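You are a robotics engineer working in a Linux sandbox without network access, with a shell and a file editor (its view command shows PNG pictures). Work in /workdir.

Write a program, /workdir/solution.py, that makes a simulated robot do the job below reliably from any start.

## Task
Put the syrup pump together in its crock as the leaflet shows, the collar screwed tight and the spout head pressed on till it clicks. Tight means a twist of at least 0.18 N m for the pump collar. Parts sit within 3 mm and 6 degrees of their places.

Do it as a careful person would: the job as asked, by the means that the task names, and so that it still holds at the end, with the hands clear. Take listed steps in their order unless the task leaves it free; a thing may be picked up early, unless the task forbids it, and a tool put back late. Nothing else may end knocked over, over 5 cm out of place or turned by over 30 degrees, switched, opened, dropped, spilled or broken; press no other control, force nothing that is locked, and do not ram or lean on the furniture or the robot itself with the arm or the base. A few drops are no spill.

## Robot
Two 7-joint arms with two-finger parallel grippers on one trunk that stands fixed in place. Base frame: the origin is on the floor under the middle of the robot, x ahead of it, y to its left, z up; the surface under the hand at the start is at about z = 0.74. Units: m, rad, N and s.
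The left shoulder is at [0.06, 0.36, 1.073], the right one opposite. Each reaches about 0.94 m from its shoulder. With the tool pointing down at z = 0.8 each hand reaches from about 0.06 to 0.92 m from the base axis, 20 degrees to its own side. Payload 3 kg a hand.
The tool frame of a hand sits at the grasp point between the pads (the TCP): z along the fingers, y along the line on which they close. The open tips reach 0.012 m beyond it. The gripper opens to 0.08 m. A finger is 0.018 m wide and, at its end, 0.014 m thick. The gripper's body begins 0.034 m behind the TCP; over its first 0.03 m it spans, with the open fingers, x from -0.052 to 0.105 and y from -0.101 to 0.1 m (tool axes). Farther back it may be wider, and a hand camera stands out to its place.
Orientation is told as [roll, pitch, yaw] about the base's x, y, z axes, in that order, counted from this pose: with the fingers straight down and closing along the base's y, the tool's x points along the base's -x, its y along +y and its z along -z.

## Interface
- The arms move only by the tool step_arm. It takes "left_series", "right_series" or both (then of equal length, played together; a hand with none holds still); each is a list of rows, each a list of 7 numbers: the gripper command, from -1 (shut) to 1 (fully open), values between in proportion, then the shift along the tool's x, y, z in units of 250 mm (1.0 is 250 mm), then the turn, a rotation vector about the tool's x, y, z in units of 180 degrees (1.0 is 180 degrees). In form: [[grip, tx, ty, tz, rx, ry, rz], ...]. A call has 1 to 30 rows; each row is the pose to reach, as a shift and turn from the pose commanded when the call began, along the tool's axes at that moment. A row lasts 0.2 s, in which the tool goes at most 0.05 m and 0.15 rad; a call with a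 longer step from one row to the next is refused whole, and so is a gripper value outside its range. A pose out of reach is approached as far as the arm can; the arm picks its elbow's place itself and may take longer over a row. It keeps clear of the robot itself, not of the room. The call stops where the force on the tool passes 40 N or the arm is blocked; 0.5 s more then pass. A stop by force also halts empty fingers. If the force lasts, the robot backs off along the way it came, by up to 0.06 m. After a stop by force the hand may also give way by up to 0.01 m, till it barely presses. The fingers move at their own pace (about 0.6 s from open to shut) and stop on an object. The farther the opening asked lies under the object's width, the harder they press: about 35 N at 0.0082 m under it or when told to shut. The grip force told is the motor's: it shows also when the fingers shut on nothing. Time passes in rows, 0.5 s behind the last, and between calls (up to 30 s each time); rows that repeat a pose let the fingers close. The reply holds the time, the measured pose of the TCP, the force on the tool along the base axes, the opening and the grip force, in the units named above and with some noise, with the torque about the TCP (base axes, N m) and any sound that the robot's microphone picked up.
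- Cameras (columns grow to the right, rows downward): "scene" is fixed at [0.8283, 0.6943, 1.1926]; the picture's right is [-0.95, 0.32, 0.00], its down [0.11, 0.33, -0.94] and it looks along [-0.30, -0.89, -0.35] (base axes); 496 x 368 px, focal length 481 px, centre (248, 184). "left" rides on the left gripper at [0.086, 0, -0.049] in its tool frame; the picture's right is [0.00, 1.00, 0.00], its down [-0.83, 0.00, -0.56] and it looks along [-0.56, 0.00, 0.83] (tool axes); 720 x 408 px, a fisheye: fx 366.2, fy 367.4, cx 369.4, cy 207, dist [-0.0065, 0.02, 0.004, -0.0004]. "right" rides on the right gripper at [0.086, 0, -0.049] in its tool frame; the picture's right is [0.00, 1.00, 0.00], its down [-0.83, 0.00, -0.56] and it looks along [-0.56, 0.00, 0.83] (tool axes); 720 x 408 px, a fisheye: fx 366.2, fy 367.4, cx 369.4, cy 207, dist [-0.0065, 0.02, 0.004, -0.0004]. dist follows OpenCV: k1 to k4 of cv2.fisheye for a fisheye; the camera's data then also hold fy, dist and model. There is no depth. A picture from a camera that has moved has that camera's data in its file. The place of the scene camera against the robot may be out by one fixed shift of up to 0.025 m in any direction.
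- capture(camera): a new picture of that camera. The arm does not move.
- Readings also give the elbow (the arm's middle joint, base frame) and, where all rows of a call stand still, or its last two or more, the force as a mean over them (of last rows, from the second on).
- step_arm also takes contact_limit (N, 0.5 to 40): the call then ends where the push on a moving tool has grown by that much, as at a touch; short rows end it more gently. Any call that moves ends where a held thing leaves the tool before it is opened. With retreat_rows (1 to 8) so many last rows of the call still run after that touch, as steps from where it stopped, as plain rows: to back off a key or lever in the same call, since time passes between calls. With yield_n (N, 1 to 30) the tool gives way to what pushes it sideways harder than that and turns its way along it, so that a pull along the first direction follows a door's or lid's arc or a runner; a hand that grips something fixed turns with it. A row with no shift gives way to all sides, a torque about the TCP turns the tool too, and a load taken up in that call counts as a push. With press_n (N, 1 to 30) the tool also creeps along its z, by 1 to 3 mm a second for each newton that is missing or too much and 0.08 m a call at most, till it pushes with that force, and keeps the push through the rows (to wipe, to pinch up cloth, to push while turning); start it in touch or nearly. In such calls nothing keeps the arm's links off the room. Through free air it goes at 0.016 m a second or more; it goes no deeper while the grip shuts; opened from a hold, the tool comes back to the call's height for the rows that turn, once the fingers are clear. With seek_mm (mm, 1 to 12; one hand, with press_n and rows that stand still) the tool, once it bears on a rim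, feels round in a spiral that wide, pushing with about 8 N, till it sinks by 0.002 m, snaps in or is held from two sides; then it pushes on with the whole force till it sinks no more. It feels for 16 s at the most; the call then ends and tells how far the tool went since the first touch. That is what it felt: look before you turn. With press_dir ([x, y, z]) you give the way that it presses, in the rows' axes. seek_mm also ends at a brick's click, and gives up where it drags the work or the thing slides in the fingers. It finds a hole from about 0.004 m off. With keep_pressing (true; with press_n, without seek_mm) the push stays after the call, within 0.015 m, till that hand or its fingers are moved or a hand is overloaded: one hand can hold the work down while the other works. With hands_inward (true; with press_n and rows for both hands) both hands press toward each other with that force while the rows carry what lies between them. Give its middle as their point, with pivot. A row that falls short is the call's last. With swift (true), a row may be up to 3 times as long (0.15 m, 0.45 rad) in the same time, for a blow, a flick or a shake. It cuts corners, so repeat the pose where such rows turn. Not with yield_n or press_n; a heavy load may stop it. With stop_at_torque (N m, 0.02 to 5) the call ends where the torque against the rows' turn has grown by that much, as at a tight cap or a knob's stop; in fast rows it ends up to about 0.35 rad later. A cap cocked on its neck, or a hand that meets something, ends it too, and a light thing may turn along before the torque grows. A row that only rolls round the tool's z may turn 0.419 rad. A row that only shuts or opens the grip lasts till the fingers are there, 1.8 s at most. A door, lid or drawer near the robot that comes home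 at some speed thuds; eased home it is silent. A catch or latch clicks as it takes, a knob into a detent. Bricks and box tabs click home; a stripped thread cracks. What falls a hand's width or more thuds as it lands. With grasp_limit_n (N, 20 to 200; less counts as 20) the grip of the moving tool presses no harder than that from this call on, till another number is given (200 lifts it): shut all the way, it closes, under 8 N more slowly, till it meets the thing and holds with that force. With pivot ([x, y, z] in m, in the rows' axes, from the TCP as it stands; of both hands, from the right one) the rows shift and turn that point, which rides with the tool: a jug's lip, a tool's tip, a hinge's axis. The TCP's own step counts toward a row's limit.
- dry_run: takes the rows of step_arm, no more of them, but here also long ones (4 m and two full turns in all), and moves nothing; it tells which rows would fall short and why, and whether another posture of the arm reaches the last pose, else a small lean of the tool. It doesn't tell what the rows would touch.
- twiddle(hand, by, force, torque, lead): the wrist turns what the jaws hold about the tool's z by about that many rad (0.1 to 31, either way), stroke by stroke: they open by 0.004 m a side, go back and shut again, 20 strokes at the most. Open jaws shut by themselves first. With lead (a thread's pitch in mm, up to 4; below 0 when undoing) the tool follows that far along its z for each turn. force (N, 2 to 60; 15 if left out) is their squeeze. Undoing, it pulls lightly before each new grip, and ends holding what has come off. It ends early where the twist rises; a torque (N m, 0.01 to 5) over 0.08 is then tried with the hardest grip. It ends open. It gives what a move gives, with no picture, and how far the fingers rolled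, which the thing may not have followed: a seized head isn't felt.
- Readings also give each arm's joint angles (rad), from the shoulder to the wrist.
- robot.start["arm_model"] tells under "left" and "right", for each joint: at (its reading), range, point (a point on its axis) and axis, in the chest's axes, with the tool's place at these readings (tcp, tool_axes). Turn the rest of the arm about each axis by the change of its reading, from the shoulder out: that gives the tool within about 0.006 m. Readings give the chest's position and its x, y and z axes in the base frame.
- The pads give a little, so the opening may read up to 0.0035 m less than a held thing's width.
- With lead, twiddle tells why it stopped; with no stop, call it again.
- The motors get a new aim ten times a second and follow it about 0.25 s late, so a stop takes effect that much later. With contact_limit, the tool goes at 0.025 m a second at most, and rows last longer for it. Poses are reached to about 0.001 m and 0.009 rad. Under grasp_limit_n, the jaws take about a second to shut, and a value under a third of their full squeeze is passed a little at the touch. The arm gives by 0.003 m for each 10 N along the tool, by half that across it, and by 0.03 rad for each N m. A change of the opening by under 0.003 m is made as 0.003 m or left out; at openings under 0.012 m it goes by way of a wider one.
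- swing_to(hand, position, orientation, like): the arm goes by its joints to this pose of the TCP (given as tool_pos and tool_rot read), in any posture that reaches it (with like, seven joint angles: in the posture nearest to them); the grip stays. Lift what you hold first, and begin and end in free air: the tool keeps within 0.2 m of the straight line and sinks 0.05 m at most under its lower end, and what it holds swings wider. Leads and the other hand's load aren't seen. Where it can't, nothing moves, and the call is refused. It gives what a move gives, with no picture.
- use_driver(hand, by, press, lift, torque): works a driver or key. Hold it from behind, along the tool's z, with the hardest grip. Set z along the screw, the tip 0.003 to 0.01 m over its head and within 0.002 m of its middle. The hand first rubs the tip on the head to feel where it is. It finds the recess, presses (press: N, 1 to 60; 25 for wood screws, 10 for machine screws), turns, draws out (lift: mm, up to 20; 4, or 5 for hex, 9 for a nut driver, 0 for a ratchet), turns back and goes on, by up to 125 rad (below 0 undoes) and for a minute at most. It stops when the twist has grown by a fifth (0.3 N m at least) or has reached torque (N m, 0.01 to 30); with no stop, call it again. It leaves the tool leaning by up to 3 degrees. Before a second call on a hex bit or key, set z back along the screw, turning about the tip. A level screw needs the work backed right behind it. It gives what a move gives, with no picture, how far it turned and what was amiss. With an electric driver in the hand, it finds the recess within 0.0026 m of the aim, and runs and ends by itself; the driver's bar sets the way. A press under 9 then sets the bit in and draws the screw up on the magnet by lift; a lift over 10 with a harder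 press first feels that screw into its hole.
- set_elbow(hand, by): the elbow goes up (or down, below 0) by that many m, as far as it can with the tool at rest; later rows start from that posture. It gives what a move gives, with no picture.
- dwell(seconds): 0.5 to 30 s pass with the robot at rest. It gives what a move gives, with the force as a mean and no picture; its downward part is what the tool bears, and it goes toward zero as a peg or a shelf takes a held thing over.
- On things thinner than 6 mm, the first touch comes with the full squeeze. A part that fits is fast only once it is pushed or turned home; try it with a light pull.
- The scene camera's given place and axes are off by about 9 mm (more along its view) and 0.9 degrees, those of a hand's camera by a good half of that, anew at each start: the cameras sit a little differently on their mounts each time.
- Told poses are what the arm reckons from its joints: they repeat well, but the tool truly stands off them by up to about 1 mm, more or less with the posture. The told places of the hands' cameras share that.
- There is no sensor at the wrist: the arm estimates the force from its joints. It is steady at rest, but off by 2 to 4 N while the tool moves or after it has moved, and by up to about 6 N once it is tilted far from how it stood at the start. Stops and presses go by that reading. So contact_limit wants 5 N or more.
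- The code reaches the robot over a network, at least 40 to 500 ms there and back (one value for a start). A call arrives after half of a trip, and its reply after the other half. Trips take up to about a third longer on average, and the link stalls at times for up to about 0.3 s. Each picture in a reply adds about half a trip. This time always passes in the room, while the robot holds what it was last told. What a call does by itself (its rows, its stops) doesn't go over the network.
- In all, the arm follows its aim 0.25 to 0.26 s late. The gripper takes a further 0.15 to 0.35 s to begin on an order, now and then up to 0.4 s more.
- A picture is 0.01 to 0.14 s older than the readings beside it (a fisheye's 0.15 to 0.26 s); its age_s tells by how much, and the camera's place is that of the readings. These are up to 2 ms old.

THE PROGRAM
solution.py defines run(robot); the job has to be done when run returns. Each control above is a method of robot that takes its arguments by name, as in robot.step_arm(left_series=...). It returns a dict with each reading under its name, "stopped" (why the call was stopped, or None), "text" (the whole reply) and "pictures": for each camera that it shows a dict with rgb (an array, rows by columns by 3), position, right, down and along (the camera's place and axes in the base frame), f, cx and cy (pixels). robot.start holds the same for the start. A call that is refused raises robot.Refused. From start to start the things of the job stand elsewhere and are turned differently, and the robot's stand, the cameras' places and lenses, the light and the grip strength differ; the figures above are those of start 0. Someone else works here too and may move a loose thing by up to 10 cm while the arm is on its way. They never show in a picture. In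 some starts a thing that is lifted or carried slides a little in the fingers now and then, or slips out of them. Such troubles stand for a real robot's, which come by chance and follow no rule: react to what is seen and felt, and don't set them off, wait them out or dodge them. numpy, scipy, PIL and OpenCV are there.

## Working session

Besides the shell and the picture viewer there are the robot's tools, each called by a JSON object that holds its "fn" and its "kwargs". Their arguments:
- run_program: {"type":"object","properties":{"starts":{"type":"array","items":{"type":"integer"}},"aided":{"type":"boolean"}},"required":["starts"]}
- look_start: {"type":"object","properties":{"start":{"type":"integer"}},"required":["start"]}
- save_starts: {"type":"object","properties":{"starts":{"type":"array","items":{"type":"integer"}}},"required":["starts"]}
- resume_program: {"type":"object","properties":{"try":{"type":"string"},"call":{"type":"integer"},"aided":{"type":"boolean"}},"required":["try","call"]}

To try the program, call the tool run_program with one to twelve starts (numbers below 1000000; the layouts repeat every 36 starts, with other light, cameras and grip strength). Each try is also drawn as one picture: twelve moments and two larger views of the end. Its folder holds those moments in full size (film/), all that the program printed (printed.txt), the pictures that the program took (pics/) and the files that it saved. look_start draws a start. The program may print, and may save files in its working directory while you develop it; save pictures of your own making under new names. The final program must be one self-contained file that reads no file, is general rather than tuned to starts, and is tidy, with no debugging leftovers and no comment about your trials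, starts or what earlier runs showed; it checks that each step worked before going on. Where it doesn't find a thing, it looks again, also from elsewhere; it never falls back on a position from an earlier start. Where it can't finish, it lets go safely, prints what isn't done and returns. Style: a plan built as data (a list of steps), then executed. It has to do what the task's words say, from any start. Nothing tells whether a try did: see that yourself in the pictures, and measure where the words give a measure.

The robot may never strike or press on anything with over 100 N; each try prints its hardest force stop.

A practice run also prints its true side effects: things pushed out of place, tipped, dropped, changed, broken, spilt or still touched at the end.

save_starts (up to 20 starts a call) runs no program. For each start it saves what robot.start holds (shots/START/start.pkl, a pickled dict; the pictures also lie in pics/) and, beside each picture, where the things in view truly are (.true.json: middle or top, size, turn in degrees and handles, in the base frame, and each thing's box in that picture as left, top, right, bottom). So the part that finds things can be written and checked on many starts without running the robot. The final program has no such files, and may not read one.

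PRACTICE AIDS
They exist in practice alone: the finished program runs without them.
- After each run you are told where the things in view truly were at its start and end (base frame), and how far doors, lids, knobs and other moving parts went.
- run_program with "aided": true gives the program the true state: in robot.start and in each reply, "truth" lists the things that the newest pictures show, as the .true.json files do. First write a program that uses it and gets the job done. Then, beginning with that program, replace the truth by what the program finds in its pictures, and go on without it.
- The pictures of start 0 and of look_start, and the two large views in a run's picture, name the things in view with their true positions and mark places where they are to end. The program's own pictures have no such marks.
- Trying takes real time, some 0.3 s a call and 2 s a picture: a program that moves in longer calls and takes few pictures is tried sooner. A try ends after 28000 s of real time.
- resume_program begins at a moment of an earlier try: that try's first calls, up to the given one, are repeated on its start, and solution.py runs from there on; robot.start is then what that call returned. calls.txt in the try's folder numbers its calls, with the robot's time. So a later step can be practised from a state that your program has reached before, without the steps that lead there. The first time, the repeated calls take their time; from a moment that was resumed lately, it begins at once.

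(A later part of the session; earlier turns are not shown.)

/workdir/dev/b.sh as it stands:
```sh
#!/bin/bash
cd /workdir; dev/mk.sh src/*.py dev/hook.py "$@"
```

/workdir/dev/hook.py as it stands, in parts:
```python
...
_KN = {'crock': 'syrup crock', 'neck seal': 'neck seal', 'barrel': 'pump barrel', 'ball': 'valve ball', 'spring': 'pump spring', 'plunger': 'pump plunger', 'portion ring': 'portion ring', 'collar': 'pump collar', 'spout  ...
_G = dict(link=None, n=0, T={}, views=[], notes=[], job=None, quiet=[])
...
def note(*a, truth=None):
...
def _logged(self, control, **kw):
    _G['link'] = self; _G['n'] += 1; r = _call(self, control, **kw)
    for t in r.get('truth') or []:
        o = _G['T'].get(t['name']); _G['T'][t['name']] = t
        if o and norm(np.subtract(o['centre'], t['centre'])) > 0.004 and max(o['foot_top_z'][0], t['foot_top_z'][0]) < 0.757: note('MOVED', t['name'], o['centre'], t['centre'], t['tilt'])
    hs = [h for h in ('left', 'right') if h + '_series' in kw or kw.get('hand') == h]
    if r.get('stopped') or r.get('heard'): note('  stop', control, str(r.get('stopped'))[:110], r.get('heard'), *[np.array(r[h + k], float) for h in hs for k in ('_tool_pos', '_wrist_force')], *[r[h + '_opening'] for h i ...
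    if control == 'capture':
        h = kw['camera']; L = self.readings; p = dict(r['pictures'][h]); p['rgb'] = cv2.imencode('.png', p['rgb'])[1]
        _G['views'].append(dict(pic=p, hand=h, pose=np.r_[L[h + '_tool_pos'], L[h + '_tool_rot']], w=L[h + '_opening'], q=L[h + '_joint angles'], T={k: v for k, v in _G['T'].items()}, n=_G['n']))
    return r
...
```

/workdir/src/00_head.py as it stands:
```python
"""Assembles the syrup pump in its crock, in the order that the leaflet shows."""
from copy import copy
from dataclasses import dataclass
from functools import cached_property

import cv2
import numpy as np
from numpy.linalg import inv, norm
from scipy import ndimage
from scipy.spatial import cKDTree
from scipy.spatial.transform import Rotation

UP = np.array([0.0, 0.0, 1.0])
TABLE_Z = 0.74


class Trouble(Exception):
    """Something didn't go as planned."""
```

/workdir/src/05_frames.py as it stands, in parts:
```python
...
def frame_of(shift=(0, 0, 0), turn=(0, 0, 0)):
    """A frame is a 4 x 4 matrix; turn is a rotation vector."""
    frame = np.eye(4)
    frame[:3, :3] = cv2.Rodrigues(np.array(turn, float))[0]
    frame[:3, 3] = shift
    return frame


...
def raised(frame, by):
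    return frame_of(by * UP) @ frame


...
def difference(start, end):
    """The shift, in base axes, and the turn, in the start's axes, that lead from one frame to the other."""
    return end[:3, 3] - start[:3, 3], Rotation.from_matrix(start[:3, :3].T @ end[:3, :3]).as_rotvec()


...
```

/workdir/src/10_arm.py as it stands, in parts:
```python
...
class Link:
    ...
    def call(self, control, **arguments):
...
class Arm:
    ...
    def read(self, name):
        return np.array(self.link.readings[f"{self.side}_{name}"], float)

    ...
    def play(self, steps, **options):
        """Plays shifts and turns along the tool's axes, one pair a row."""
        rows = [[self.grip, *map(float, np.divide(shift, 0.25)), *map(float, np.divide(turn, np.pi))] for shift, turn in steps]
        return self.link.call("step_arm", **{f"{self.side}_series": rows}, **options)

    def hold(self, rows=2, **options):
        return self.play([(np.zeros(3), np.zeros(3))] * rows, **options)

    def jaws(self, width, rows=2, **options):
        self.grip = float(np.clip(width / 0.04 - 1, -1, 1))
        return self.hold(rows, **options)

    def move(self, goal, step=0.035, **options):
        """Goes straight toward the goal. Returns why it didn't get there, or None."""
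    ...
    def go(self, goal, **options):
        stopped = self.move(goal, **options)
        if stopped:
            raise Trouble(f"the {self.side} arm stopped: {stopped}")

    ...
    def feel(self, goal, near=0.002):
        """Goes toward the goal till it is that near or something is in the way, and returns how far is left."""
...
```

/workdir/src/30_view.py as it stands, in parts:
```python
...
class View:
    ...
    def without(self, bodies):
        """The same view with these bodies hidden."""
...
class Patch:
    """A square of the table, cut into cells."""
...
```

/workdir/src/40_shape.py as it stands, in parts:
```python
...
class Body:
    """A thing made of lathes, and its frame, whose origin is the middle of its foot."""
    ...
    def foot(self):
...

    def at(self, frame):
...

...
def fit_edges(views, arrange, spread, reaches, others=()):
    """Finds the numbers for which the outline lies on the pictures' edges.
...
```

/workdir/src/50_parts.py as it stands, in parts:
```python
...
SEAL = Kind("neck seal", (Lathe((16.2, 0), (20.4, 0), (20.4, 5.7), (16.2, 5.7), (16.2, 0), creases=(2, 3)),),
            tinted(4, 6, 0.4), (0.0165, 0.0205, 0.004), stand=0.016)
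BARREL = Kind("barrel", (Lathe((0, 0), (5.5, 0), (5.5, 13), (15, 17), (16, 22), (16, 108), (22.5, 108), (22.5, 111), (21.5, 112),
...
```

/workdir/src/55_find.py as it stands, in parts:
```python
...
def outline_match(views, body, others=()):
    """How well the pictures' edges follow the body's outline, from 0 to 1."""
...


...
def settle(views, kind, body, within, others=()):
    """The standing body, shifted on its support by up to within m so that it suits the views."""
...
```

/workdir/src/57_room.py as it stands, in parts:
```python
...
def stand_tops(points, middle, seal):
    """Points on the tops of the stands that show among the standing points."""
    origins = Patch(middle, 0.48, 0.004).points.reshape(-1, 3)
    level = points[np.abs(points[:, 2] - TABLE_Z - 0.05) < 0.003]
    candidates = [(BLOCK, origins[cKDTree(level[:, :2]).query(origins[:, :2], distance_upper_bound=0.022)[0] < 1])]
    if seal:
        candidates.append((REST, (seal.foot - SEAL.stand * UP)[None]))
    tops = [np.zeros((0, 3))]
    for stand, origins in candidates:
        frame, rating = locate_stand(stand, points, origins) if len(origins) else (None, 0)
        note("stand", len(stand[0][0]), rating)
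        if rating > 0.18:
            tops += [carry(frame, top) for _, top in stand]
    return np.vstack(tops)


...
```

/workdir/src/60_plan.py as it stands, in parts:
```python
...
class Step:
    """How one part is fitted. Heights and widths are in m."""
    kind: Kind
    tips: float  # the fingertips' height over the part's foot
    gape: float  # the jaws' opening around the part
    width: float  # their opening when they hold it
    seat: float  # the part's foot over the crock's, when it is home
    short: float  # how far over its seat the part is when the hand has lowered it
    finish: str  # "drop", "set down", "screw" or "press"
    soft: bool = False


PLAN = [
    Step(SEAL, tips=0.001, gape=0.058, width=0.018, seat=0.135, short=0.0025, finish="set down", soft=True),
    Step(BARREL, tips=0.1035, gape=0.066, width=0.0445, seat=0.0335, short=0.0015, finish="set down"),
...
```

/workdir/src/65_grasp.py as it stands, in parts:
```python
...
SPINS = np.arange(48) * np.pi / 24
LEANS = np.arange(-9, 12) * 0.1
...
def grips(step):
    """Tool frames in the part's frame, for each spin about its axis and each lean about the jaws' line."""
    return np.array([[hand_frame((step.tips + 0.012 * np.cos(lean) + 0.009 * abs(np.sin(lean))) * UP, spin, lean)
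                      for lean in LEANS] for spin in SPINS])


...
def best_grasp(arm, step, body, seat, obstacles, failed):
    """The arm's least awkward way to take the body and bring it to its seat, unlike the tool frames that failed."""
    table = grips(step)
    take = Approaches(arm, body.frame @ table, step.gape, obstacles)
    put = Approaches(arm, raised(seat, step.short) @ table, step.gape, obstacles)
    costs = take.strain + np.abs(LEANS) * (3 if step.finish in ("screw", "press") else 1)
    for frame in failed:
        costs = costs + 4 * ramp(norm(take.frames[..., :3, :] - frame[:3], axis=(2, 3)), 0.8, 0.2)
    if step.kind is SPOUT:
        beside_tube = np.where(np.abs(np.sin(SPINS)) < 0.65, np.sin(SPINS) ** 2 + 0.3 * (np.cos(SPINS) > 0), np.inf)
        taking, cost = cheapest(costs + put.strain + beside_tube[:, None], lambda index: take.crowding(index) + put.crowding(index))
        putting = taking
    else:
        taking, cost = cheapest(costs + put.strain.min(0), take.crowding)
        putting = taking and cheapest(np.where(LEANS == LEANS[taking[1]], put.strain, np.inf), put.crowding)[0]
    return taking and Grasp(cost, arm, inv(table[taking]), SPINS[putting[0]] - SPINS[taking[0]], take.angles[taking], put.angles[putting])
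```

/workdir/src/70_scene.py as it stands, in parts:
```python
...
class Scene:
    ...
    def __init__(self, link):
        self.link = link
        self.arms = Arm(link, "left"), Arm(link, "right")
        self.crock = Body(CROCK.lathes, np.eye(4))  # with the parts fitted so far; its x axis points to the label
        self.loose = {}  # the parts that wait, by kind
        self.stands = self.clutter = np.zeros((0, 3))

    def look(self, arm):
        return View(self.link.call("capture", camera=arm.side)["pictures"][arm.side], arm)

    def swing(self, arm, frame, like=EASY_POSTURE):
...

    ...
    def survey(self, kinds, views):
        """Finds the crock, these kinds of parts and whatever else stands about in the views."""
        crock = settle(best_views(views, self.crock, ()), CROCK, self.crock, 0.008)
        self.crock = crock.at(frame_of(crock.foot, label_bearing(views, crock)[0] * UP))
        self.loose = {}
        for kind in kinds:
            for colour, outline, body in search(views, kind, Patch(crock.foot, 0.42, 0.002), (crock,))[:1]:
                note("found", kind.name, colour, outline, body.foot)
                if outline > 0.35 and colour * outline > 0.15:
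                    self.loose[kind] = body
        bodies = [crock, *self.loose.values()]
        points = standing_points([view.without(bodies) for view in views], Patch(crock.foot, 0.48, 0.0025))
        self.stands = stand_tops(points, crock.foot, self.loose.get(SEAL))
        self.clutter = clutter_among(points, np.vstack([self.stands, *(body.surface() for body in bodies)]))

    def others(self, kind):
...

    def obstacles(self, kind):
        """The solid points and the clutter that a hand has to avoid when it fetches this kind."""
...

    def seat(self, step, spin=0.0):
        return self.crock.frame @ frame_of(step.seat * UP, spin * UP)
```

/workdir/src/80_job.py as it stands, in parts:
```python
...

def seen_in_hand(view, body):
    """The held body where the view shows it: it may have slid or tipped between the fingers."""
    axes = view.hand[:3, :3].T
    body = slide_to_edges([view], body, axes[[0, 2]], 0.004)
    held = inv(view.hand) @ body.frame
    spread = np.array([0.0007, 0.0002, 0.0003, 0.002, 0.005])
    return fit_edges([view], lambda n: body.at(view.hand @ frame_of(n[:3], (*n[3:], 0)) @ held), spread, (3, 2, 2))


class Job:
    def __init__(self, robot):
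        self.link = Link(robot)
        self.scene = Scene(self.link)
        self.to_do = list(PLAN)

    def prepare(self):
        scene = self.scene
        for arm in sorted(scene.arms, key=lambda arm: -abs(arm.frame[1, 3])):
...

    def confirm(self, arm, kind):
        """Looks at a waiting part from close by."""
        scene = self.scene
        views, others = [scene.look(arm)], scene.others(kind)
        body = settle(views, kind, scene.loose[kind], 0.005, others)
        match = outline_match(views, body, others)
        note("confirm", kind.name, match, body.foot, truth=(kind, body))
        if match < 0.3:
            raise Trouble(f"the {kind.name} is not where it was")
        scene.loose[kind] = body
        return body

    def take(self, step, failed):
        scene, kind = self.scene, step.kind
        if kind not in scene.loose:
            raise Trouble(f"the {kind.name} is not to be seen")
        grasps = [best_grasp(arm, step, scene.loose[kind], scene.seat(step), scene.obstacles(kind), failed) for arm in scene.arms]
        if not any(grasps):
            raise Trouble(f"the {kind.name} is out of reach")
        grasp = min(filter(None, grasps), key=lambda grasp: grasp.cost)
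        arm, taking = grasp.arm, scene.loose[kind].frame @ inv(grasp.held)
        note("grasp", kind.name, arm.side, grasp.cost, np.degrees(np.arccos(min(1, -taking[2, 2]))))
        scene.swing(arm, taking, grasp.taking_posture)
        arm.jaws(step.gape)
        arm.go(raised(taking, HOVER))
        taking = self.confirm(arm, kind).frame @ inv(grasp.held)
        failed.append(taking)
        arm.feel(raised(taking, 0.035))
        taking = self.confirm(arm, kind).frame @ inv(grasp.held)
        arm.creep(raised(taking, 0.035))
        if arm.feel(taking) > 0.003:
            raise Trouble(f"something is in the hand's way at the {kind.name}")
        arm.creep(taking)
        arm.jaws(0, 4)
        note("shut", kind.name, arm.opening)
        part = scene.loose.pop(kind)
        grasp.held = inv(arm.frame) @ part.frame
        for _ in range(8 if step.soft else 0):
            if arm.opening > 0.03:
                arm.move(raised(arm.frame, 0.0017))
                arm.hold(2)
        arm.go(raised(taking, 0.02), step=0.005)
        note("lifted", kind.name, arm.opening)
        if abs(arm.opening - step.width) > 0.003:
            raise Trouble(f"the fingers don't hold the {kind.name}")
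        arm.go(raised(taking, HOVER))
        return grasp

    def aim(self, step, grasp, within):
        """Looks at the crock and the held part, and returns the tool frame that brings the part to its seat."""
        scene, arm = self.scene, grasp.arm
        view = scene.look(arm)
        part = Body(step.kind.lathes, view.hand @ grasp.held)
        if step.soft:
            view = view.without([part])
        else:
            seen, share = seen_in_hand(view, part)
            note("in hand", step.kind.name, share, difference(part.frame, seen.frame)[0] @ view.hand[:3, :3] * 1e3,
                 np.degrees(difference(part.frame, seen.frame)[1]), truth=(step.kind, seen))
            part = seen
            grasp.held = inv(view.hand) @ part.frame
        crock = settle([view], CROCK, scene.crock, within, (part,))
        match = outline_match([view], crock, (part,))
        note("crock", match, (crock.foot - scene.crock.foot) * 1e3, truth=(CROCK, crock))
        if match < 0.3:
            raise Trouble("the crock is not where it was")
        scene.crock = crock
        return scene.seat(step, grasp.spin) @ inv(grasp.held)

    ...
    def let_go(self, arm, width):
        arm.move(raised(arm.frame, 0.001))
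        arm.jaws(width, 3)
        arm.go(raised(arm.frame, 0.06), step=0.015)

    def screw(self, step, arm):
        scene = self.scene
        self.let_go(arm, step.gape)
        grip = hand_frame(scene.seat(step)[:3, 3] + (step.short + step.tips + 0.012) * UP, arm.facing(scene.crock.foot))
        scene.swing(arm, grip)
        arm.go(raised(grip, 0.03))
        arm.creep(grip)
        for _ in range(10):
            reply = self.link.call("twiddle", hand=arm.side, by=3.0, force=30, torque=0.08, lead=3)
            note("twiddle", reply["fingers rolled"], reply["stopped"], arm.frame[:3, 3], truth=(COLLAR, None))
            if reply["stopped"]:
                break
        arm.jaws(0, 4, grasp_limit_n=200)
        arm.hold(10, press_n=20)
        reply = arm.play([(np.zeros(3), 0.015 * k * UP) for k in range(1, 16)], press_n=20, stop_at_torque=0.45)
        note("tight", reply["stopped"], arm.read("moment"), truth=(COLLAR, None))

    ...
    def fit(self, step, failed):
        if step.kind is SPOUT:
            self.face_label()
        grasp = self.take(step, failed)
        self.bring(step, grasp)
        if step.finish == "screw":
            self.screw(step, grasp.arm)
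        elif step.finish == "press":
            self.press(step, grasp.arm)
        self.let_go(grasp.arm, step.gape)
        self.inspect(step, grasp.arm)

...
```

View /workdir/pics/a.png

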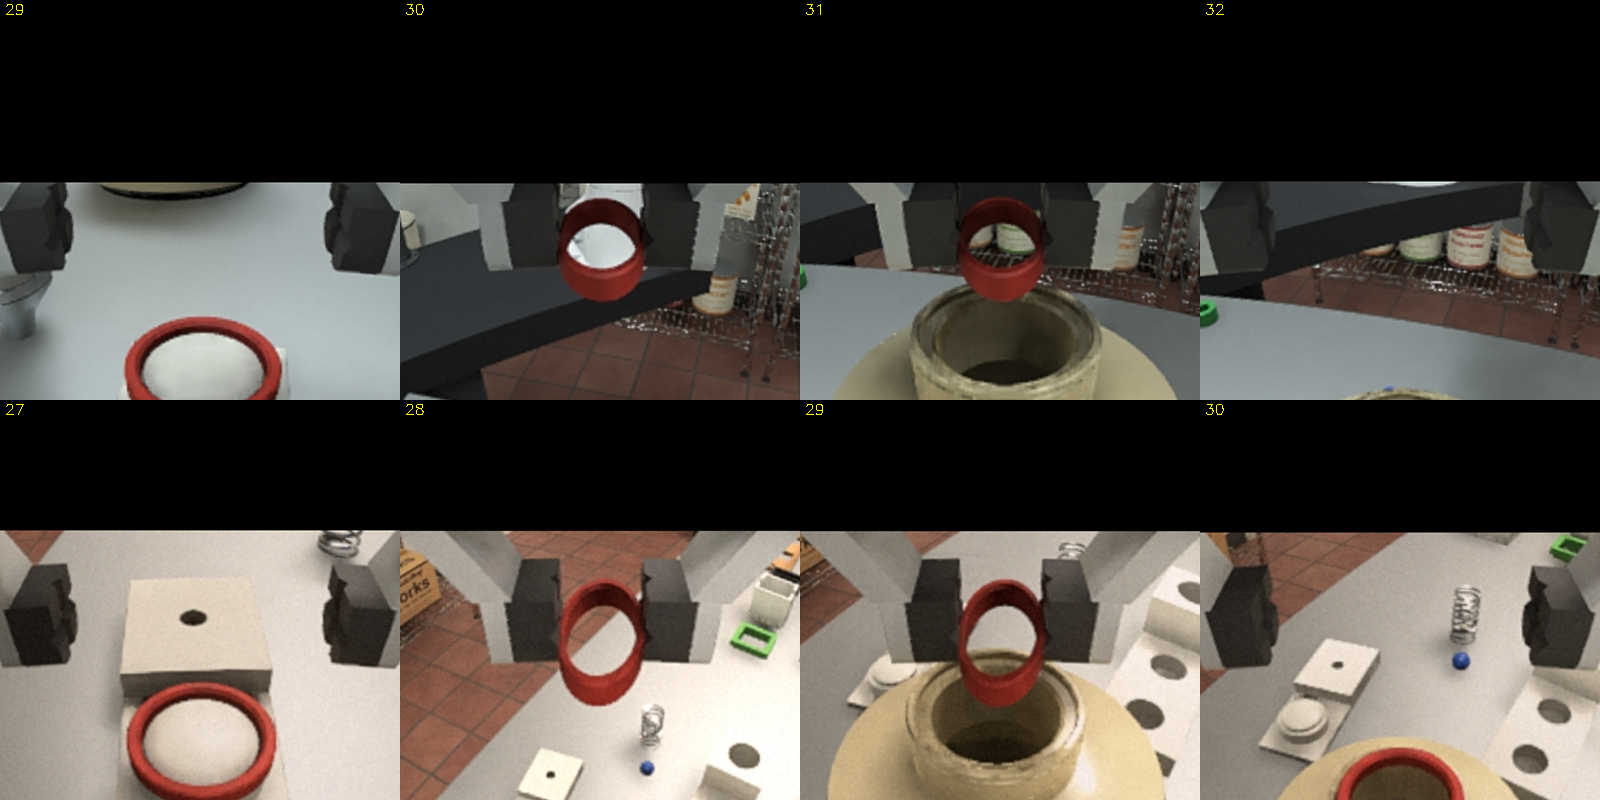

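```bash
cd /workdir; python3 - <<'P'
def sub(p,*pairs):
    s=open(p).read()
    for a,b in zip(pairs[::2],pairs[1::2]):
        assert s.count(a)==1,(p,a,s.count(a)); s=s.replace(a,b)
    open(p,'w').write(s)
open('dev/sub.py','w').write('''def sub(p,*pairs):
    p='/workdir/'+p; s=open(p).read()
    for a,b in zip(pairs[::2],pairs[1::2]):
        assert s.count(a)==1,(p,a,s.count(a)); s=s.replace(a,b)
    open(p,'w').write(s)
''')
sub('src/00_head.py','import dataclass','import dataclass, replace','import cKDTree','import Delaunay, cKDTree')
sub('src/50_parts.py','''(0.0165, 0.0205, 0.004), stand=0.016)''','''(0.0165, 0.0205, 0.004))
SEAL_ON_POST = replace(SEAL, stand=0.016)''')
sub('src/57_room.py','SEAL.stand','SEAL_ON_POST.stand')
sub('src/60_plan.py','''    soft: bool = False''','''    aside: float = 0.0  # how far from the part's axis the jaws close''',
'''    Step(SEAL, tips=0.001, gape=0.058, width=0.018, seat=0.135, short=0.0025, finish="set down", soft=True),''',
'''    Step(SEAL_ON_POST, tips=0.001, gape=0.058, width=0.018, seat=0.0, short=0.001, finish="lay aside"),
    Step(SEAL, tips=0.002, gape=0.016, width=0.0046, seat=0.135, short=0.001, finish="set down", aside=0.0175),''')
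sub('src/65_grasp.py','''spin, lean)
                      for lean in LEANS] for spin in SPINS])''','''spin, lean)
                      for lean in LEANS] for spin in SPINS]) @ frame_of((0, step.aside, 0))''',
'(3 if step.finish in ("screw", "press") else 1)','(1 if step.finish in ("drop", "set down") and not step.aside else 3)')
sub('src/70_scene.py','''    def look(self, arm):
''','''    def look(self, arm):
        self.link.call("dwell", seconds=0.5)
''','self.loose.get(SEAL)','self.loose.get(SEAL_ON_POST)',
'''        bodies = [crock, *self.loose.values()]
''','''        if SEAL in self.loose and SEAL_ON_POST in self.loose:
            self.loose.pop(min(SEAL, SEAL_ON_POST, key=ratings.get))
        bodies = [crock, *self.loose.values()]
''','''                    self.loose[kind] = body
''','''                    self.loose[kind], ratings[kind] = body, colour * outline
''','''        self.loose = {}
        for''','''        self.loose, ratings = {}, {}
        for''',
'''    def seat(self''','''    def free_spot(self, kind):
        """A frame on the table, amid the things, with room for the hand and not far from this part."""
        points = np.vstack(self.obstacles(kind))
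        spots = Patch(self.crock.foot, 0.3, 0.01).points.reshape(-1, 3)
        spots = spots[Delaunay([body.foot[:2] for body in self.others(None)]).find_simplex(spots[:, :2]) >= 0]
        room = [cKDTree(points[points[:, 2] > TABLE_Z + height, :2]).query(spots[:, :2])[0] - wanted
                for height, wanted in ((0, 0.06), (0.035, 0.12))]
        way = norm(spots - self.loose[kind].foot, axis=1) + norm(spots - self.crock.foot, axis=1)
        return frame_of(spots[(np.minimum(room, 0).sum(0) - 0.05 * way).argmax()])

    def seat(self''')
s=open('src/80_job.py').read()
a=s.index('def seen_in_hand'); b=s.index('class Job')
s=s[:a]+'''def seen_in_hand(view, body):
    """The held body where the view shows it: it may have slid or tipped between the fingers."""
    held = inv(view.hand) @ body.frame
    spread = np.array([0.0002, 0.0001, 0.00005, 0.002, 0.003])
    return fit_edges([view], lambda n: body.at(view.hand @ frame_of(n[:3], (*n[3:], 0)) @ held), spread, (5, 3, 2, 2))


'''+s[b:]
open('src/80_job.py','w').write(s)
sub('src/80_job.py','def take(self, step, failed):','def take(self, step, seat, failed):','scene.loose[kind], scene.seat(step), scene','scene.loose[kind], seat, scene',
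'''        arm.jaws(0, 4)
        note("shut", kind.name, arm.opening)
        part = scene.loose.pop(kind)
        grasp.held = inv(arm.frame) @ part.frame
        for _ in range(8 if step.soft else 0):
            if arm.opening > 0.03:
                arm.move(raised(arm.frame, 0.0017))
                arm.hold(2)
''','''        arm.jaws(0, 4, grasp_limit_n=20 if kind is SEAL_ON_POST else 40)
        note("shut", kind.name, arm.opening, arm.read("gripper_force"))
        part = scene.loose.pop(kind)
        if kind is not SEAL_ON_POST:
            view = scene.look(arm)
            was = part
            part = settle([view], kind, part, 0.002)
            note("gripped", kind.name, outline_match([view], part), (part.foot - was.foot) @ view.hand[:3, :3] * 1e3, truth=(kind, part))
        grasp.held = inv(arm.frame) @ part.frame
        if kind is SEAL_ON_POST:
            arm.move(raised(taking, 0.01), step=0.0015)
            arm.hold(3)
''',
'''        if step.soft:
            view = view.without([part])
        else:
            seen, share = seen_in_hand(view, part)
            note("in hand", step.kind.name, share, difference(part.frame, seen.frame)[0] @ view.hand[:3, :3] * 1e3,
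                 np.degrees(difference(part.frame, seen.frame)[1]), truth=(step.kind, seen))
            part = seen
            grasp.held = inv(view.hand) @ part.frame
''','''        seen, share = seen_in_hand(view, part)
        note("in hand", step.kind.name, share, difference(part.frame, seen.frame)[0] @ view.hand[:3, :3] * 1e3,
             np.degrees(difference(part.frame, seen.frame)[1]), truth=(step.kind, seen))
        part = seen
        grasp.held = inv(view.hand) @ part.frame
''',
'''        arm.move(raised(arm.frame, 0.001))
        arm.jaws(width, 3)
''','''        arm.move(raised(arm.frame, 0.001))
        arm.jaws(width, 3)
        arm.move(raised(arm.frame, 0.01), step=0.005)
''',
'''        reply = arm.play([(np.zeros(3), 0.015 * k * UP) for k in range(1, 16)], press_n=20, stop_at_torque=0.45)
''','''        reply = arm.play([(np.zeros(3), 0.02 * k * UP) for k in range(1, 31)], press_n=20, stop_at_torque=0.45)
''',
'''        grasp = self.take(step, failed)
''','''        if step.finish == "lay aside":
            if SEAL in self.scene.loose:
                return
            spot = self.scene.free_spot(step.kind) if step.kind in self.scene.loose else None
            grasp = self.take(step, spot, failed)
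            down = spot @ frame_of(step.short * UP, grasp.spin * UP) @ inv(grasp.held)
            self.scene.swing(grasp.arm, down, grasp.putting_posture)
            grasp.arm.go(raised(down, 0.03))
            grasp.arm.feel(down, 0.001)
            self.let_go(grasp.arm, step.gape)
            self.scene.loose[SEAL] = Body(SEAL.lathes, spot)
            self.confirm(grasp.arm, SEAL, 0.012)
            return
        grasp = self.take(step, self.scene.seat(step), failed)
''','def confirm(self, arm, kind):','def confirm(self, arm, kind, within=0.005):','scene.loose[kind], 0.005, others','scene.loose[kind], within, others')
sub('dev/hook.py','''    if control == 'capture':
''','''    J = _G['job']; t = _G['T'].get(_KN[J.to_do[0].kind.name]) if J and J.to_do else None
    if hs: open('trace.txt', 'a').write(f"[{_G['n']}|{r['clock']:.1f}] {control} {len(kw.get(hs[0] + '_series', ''))} " + ' '.join(f'{k}={v}' for k, v in kw.items() if k in ('contact_limit', 'press_n', 'grasp_limit_n', 'stop_at_torque', 'seek_mm')) + f" {hs[0][0]} " + ' '.join(str(r[hs[0] + k]) for k in ('_tool_pos', '_tool_rot', '_wrist_force', '_opening', '_gripper_force')) + f" Mz {r[hs[0] + '_moment'][2]} {str(r.get('stopped') or '')[:60]} {r.get('heard') or ''}" + (f" T {t['centre']} {t['tilt']} {t['yaw']}" if t else '') + '\\n')
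    if control == 'capture':
''')
P
dev/b.sh
```

```text
(no output)
```

{"fn": "run_program", "kwargs": {"starts": [0,27,1,3,4,9], "aided": true}}

```text
start 0: the program ran to its end; ended at 296 s after 209 calls; force stops 0; side effects: sy barrel is still touched; picture: runs/033_start0/film.png
truly, at the start (base frame, m): neck seal middle [0.568, 0.063, 0.759], turned -125.0 degrees; pump barrel middle [0.878, 0.013, 0.796], turned -125.0 degrees; valve ball middle [0.709, 0.101, 0.748], turned 151.0 degrees; pump spring middle [0.726, 0.143, 0.765], turned 23.0 degrees; pump plunger middle [0.737, -0.151, 0.779], turned -150.0 degrees; portion ring middle [0.45, -0.054, 0.747], turned 19.0 degrees; pump collar middle [0.492, -0.152, 0.752], turned -26.0 degrees; spout head middle [0.37, -0.149, 0.755], turned -152.0 degrees; valve rest middle [0.587, 0.089, 0.75], turned -125.0 degrees; syrup crock middle [0.601, -0.106, 0.809], turned -135.0 degrees
truly, at the end (base frame, m): neck seal middle [0.601, -0.106, 0.88], turned -150.0 degrees; pump barrel middle [0.879, 0.013, 1.037], turned -125.0 degrees; valve ball middle [0.709, 0.101, 0.748], turned 151.0 degrees; pump spring middle [0.726, 0.143, 0.765], turned 23.0 degrees; pump plunger middle [0.737, -0.151, 0.779], turned -150.0 degrees; portion ring middle [0.45, -0.054, 0.747], turned 19.0 degrees; pump collar middle [0.492, -0.152, 0.752], turned -26.0 degrees; spout head middle [0.37, -0.149, 0.755], turned -152.0 degrees; drying block middle [0.76, 0.025, 0.765], turned -135.0 degrees; syrup pump leaflet middle [0.836, -0.257, 0.873], turned -136.0 degrees; syrup crock middle [0.601, -0.106, 0.809], turned -135.0 degrees; hopper lid middle [1.049, 0.235, 0.754], turned -135.0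 degrees; hopper seal middle [0.936, 0.288, 0.747], turned -135.0 degrees
[139|197|v27] MOVED neck seal [0.427, -0.111, 0.75] [0.428, -0.113, 0.743] 180
[209|295|v38] TROUBLE swing_to was refused: it found no way there; nothing moved || T [0.879, 0.013, 1.037] tilt 0 yaw -125.0 z [0.981, 1.093]
Not done: barrel, ball, spring, plunger, collar, portion ring, spout head (swing_to was refused: it found no way there; nothing moved).
cpu 14 calls 209 views 39

start 27: the program ran to its end; ended at 504 s after 357 calls; force stops 0; side effects: sy plunger is still touched; picture: runs/033_start27/film.png
truly, at the start (base frame, m): neck seal middle [0.676, 0.215, 0.759], turned -109.0 degrees; pump barrel middle [0.73, 0.154, 0.796], turned 41.0 degrees; valve ball middle [0.502, 0.066, 0.748], turned -25.0 degrees; pump spring middle [0.845, 0.256, 0.765], turned -25.0 degrees; pump plunger middle [0.783, 0.223, 0.779], turned -146.0 degrees; portion ring middle [0.311, -0.032, 0.747], turned -67.0 degrees; pump collar middle [0.54, -0.265, 0.752], turned 128.0 degrees; spout head middle [0.425, -0.142, 0.755], turned -65.0 degrees; valve rest middle [0.687, 0.245, 0.75], turned -109.0 degrees; syrup pump leaflet middle [0.816, -0.254, 0.873], turned -139.0 degrees; syrup crock middle [0.636, 0.0, 0.809], turned -135.0 degrees; drying block middle [0.795, 0.131, 0.765], turned -135.0 degrees
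truly, at the end (base frame, m): neck seal middle [0.636, 0.0, 0.879], turned 101.0 degrees; pump barrel middle [0.636, 0.0, 0.83], turned 86.0 degrees; pump spring middle [0.637, 0.0, 0.826], turned -168.0 degrees; pump plunger middle [0.637, 0.0, 0.922], turned 176.0 degrees; portion ring middle [0.311, -0.032, 0.747], turned -67.0 degrees; pump collar middle [0.54, -0.265, 0.752], turned 128.0 degrees; spout head middle [0.425, -0.142, 0.755], turned -65.0 degrees; syrup crock middle [0.636, 0.0, 0.809], turned -135.0 degrees; drying block middle [0.795, 0.131, 0.765], turned -135.0 degrees; valve rest middle [0.687, 0.246, 0.75], turned -110.0 degrees; syrup pump leaflet middle [0.816, -0.254, 0.873], turned -139.0 degrees
[357|504|v63] TROUBLE the plunger doesn't go in || T [0.637, 0.0, 0.922] tilt 1 yaw 176.0 z [0.882, 0.962]
Not done: plunger, collar, portion ring, spout head (the plunger doesn't go in).
cpu 19 calls 357 views 64

start 1: the program ran to its end; ended at 211 s after 134 calls; force stops 0; side effects: sy seal is still touched; picture: runs/033_start1/film.png
truly, at the start (base frame, m): neck seal middle [0.605, 0.117, 0.759], turned -128.0 degrees; pump barrel middle [0.873, 0.249, 0.796], turned -23.0 degrees; valve ball middle [0.445, 0.102, 0.748], turned -41.0 degrees; pump spring middle [0.615, 0.261, 0.765], turned 152.0 degrees; pump plunger middle [0.517, 0.089, 0.779], turned -162.0 degrees; portion ring middle [0.595, -0.167, 0.747], turned -33.0 degrees; pump collar middle [0.419, -0.165, 0.752], turned 34.0 degrees; spout head middle [0.413, 0.014, 0.755], turned 1.0 degrees; syrup pump leaflet middle [0.732, -0.271, 0.873], turned -130.0 degrees; valve rest middle [0.624, 0.142, 0.75], turned -128.0 degrees; syrup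 crock middle [0.601, -0.035, 0.809], turned -135.0 degrees; drying block middle [0.76, 0.095, 0.765], turned -135.0 degrees; orange granola card middle [0.837, 0.457, 0.771], turned -135.0 degrees
truly, at the end (base frame, m): neck seal middle [0.593, 0.126, 0.77], turned -126.0 degrees; pump barrel middle [0.873, 0.249, 0.796], turned -23.0 degrees; valve ball middle [0.445, 0.102, 0.748], turned -41.0 degrees; pump spring middle [0.615, 0.261, 0.765], turned 152.0 degrees; pump plunger middle [0.517, 0.089, 0.779], turned -162.0 degrees; portion ring middle [0.595, -0.167, 0.747], turned -33.0 degrees; pump collar middle [0.419, -0.165, 0.752], turned 34.0 degrees; spout head middle [0.413, 0.014, 0.755], turned 1.0 degrees; valve rest middle [0.625, 0.141, 0.75], turned -127.0 degrees; syrup crock middle [0.601, -0.035, 0.809], turned -135.0 degrees; drying block middle [0.76, 0.095, 0.765], turned -135.0 degrees; syrup pump leaflet middle [0.732, -0.271, 0.873], turned -130.0 degrees; teal muesli card middle [0.868, 0.426, 0.771], turned -135.0 degrees; card holder middle [0.852, 0.442, 0.751], turned -135.0 degrees; orange granola card middle [0.837, 0.457, 0.771], turned -135.0 degrees; hopper seal middle [0.936, 0.359, 0.747], turned -135.0 degrees
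[132|208|v27] MOVED neck seal [0.604, 0.117, 0.759] [0.597, 0.123, 0.758] 32
[133|209|v27] MOVED neck seal [0.597, 0.123, 0.758] [0.593, 0.126, 0.757] 36
[134|211|v27] MOVED neck seal [0.593, 0.126, 0.757] [0.593, 0.126, 0.77] 36
[134|211|v27] TROUBLE the fingers don't hold the neck seal || T [0.593, 0.126, 0.77] tilt 36 yaw -125.0 z [0.755, 0.785]
Not done: neck seal, neck seal, barrel, ball, spring, plunger, collar, portion ring, spout head (the fingers don't hold the neck seal).
cpu 13 calls 134 views 28

start 3: the program ran to its end; ended at 1023 s after 580 calls; force stops 0; side effects: sy head is still touched; picture: runs/033_start3/film.png
truly, at the start (base frame, m): neck seal middle [0.616, 0.169, 0.759], turned -154.0 degrees; pump barrel middle [0.683, 0.315, 0.796], turned 83.0 degrees; valve ball middle [0.868, 0.289, 0.748], turned -52.0 degrees; pump spring middle [0.715, 0.128, 0.765], turned 67.0 degrees; pump plunger middle [0.657, -0.103, 0.779], turned 36.0 degrees; portion ring middle [0.505, 0.093, 0.747], turned 72.0 degrees; pump collar middle [0.532, -0.05, 0.752], turned 50.0 degrees; spout head middle [0.424, -0.004, 0.755], turned -109.0 degrees; syrup pump leaflet middle [0.818, -0.229, 0.873], turned -123.0 degrees; syrup crock middle [0.672, 0.035, 0.809], turned -135.0 degrees; valve rest middle [0.645, 0.183, 0.75], turned -154.0 degrees
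truly, at the end (base frame, m): pump plunger middle [0.671, 0.036, 0.89], turned -10.0 degrees; portion ring middle [0.672, 0.036, 0.899], turned 94.0 degrees; pump collar middle [0.672, 0.036, 0.879], turned -162.0 degrees; spout head middle [0.652, 0.058, 0.932], turned -138.0 degrees; syrup crock middle [0.672, 0.036, 0.809], turned -144.0 degrees; valve rest middle [0.645, 0.184, 0.75], turned -153.0 degrees; drying block middle [0.831, 0.166, 0.765], turned -135.0 degrees; syrup pump leaflet middle [0.818, -0.229, 0.873], turned -123.0 degrees
[211|314|v38] TROUBLE the left arm stopped: stopped in row 5 (left hand): the held thing left the tool; the commanded pose is now the measured one || T [0.682, 0.317, 0.798] tilt 2 yaw 84.0 z [0.741, 
[567|1006|v98] MOVED spout head [0.424, -0.004, 0.756] [0.425, -0.004, 0.76] 0
[580|1023|v100] TROUBLE the spout head doesn't go in || T [0.652, 0.058, 0.932] tilt 1 yaw -138.0 z [0.916, 0.949]
Not done: spout head (the spout head doesn't go in).
cpu 32 calls 580 views 101

start 4: the program ran to its end; ended at 1036 s after 590 calls; force stops 0; side effects: none; picture: runs/033_start4/film.png
truly, at the start (base frame, m): neck seal middle [0.489, 0.115, 0.759], turned -79.0 degrees; pump barrel middle [0.47, 0.351, 0.796], turned 50.0 degrees; valve ball middle [0.524, -0.119, 0.748], turned -144.0 degrees; pump spring middle [0.581, -0.089, 0.765], turned 151.0 degrees; pump plunger middle [0.411, 0.086, 0.779], turned -30.0 degrees; portion ring middle [0.451, -0.214, 0.747], turned -31.0 degrees; pump collar middle [0.428, 0.009, 0.752], turned -13.0 degrees; spout head middle [0.544, -0.242, 0.755], turned -88.0 degrees; drying block middle [0.57, 0.205, 0.765], turned -90.0 degrees; valve rest middle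 [0.483, 0.146, 0.75], turned -79.0 degrees; syrup crock middle [0.55, 0.0, 0.809], turned -90.0 degrees; hopper seal middle [0.508, 0.516, 0.747], turned -90.0 degrees; teal muesli card middle [0.412, 0.515, 0.771], turned -90.0 degrees; syrup pump leaflet middle [0.854, 0.028, 0.873], turned -83.0 degrees; hopper lid middle [0.626, 0.558, 0.754], turned -90.0 degrees; orange granola card middle [0.368, 0.515, 0.771], turned -90.0 degrees
truly, at the end (base frame, m): pump plunger middle [0.549, 0.0, 0.89], turned -53.0 degrees; portion ring middle [0.549, 0.0, 0.9], turned -70.0 degrees; pump collar middle [0.549, -0.001, 0.881], turned 13.0 degrees; spout head middle [0.521, 0.0, 0.932], turned -90.0 degrees; orange granola card middle [0.368, 0.515, 0.771], turned -90.0 degrees; teal muesli card middle [0.412, 0.515, 0.771], turned -90.0 degrees; card holder middle [0.39, 0.515, 0.751], turned -90.0 degrees; wheel housing middle [0.508, 0.608, 0.77], turned -90.0 degrees; wheel knob middle [0.4, 0.628, 0.75], turned -90.0 degrees; hopper seal middle [0.508, 0.516, 0.747], turned -90.0 degrees; paddle wheel middle [0.399, 0.71, 0.759], turned -90.0 degrees; dispenser chute middle [0.508, 0.7, 0.758], turned -90.0 degrees; clear hopper middle [0.622, 0.685, 0.792], turned -90.0 degrees; hopper lid middle [0.626, 0.558, 0.754], turned -90.0 degrees
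[430|804|v71] MOVED portion ring [0.451, -0.214, 0.747] [0.547, -0.195, 0.747] 0
[432|805|v72] TROUBLE the portion ring is not where it was || T [0.547, -0.195, 0.747] tilt 0 yaw -33.0 z [0.74, 0.755]
cpu 32 calls 590 views 102

start 9: the program ran to its end; ended at 642 s after 516 calls; force stops 1, the hardest at 40 N; side effects: none; picture: runs/033_start9/film.png
truly, at the start (base frame, m): neck seal middle [0.596, 0.1, 0.759], turned -150.0 degrees; pump barrel middle [0.502, 0.065, 0.796], turned 113.0 degrees; valve ball middle [0.733, -0.094, 0.748], turned 72.0 degrees; pump spring middle [0.666, 0.254, 0.765], turned -77.0 degrees; pump plunger middle [0.655, 0.004, 0.779], turned 120.0 degrees; portion ring middle [0.652, -0.221, 0.747], turned 156.0 degrees; pump collar middle [0.378, -0.248, 0.752], turned 48.0 degrees; spout head middle [0.526, -0.208, 0.755], turned 45.0 degrees; valve rest middle [0.624, 0.116, 0.75], turned -150.0 degrees; syrup crock middle [0.601, -0.106, 0.809], turned -135.0 degrees; syrup pump leaflet middle [0.791, -0.362, 0.873], turned -131.0 degrees; drying block middle [0.76, 0.025, 0.765], turned -135.0 degrees
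truly, at the end (base frame, m): neck seal middle [0.601, -0.107, 0.879], turned 45.0 degrees; pump barrel middle [0.547, 0.131, 0.759], turned 143.0 degrees; valve ball middle [0.733, -0.094, 0.748], turned 72.0 degrees; pump spring middle [0.666, 0.254, 0.765], turned -77.0 degrees; pump plunger middle [0.655, 0.004, 0.779], turned 120.0 degrees; portion ring middle [0.652, -0.221, 0.747], turned 156.0 degrees; pump collar middle [0.378, -0.248, 0.752], turned 48.0 degrees; spout head middle [0.526, -0.208, 0.755], turned 45.0 degrees; syrup crock middle [0.601, -0.106, 0.809], turned -135.0 degrees
[136|185|v27] TROUBLE the fingers don't hold the neck seal || T [0.595, 0.098, 0.759] tilt 0 yaw -148.0 z [0.756, 0.762]
[220|295|v43] TROUBLE the right arm stopped: stopped in row 4 (right hand): the held thing left the tool; the commanded pose is now the measured one || T [0.679, -0.281, 0.764] tilt 69 yaw 180.0 z [0.
[221|296|v43] MOVED neck seal [0.679, -0.281, 0.764] [0.786, -0.174, 0.745] 6
[287|381|v58] MOVED syrup pump leaflet [0.791, -0.362, 0.873] [0.796, -0.366, 0.873] 0
[293|389|v59] MOVED syrup pump leaflet [0.798, -0.367, 0.873] [0.807, -0.376, 0.873] 0
[340|449|v67] TROUBLE the right arm stopped: stopped in row 3 (right hand): the held thing left the tool; the commanded pose is now the measured one || T [0.515, 0.082, 0.802] tilt 19 yaw 108.0 z [0.7
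[341|450|v67] MOVED pump barrel [0.515, 0.082, 0.802] [0.547, 0.131, 0.759] 86
[400|514|v81] TROUBLE the barrel is not to be seen || T [0.547, 0.131, 0.759] tilt 86 yaw 143.0 z [0.723, 0.794]
[458|580|v95] TROUBLE the barrel is not to be seen || T [0.547, 0.131, 0.759] tilt 86 yaw 143.0 z [0.723, 0.794]
Not done: barrel, ball, spring, plunger, collar, portion ring, spout head (gave up).
cpu 45 calls 516 views 110
```

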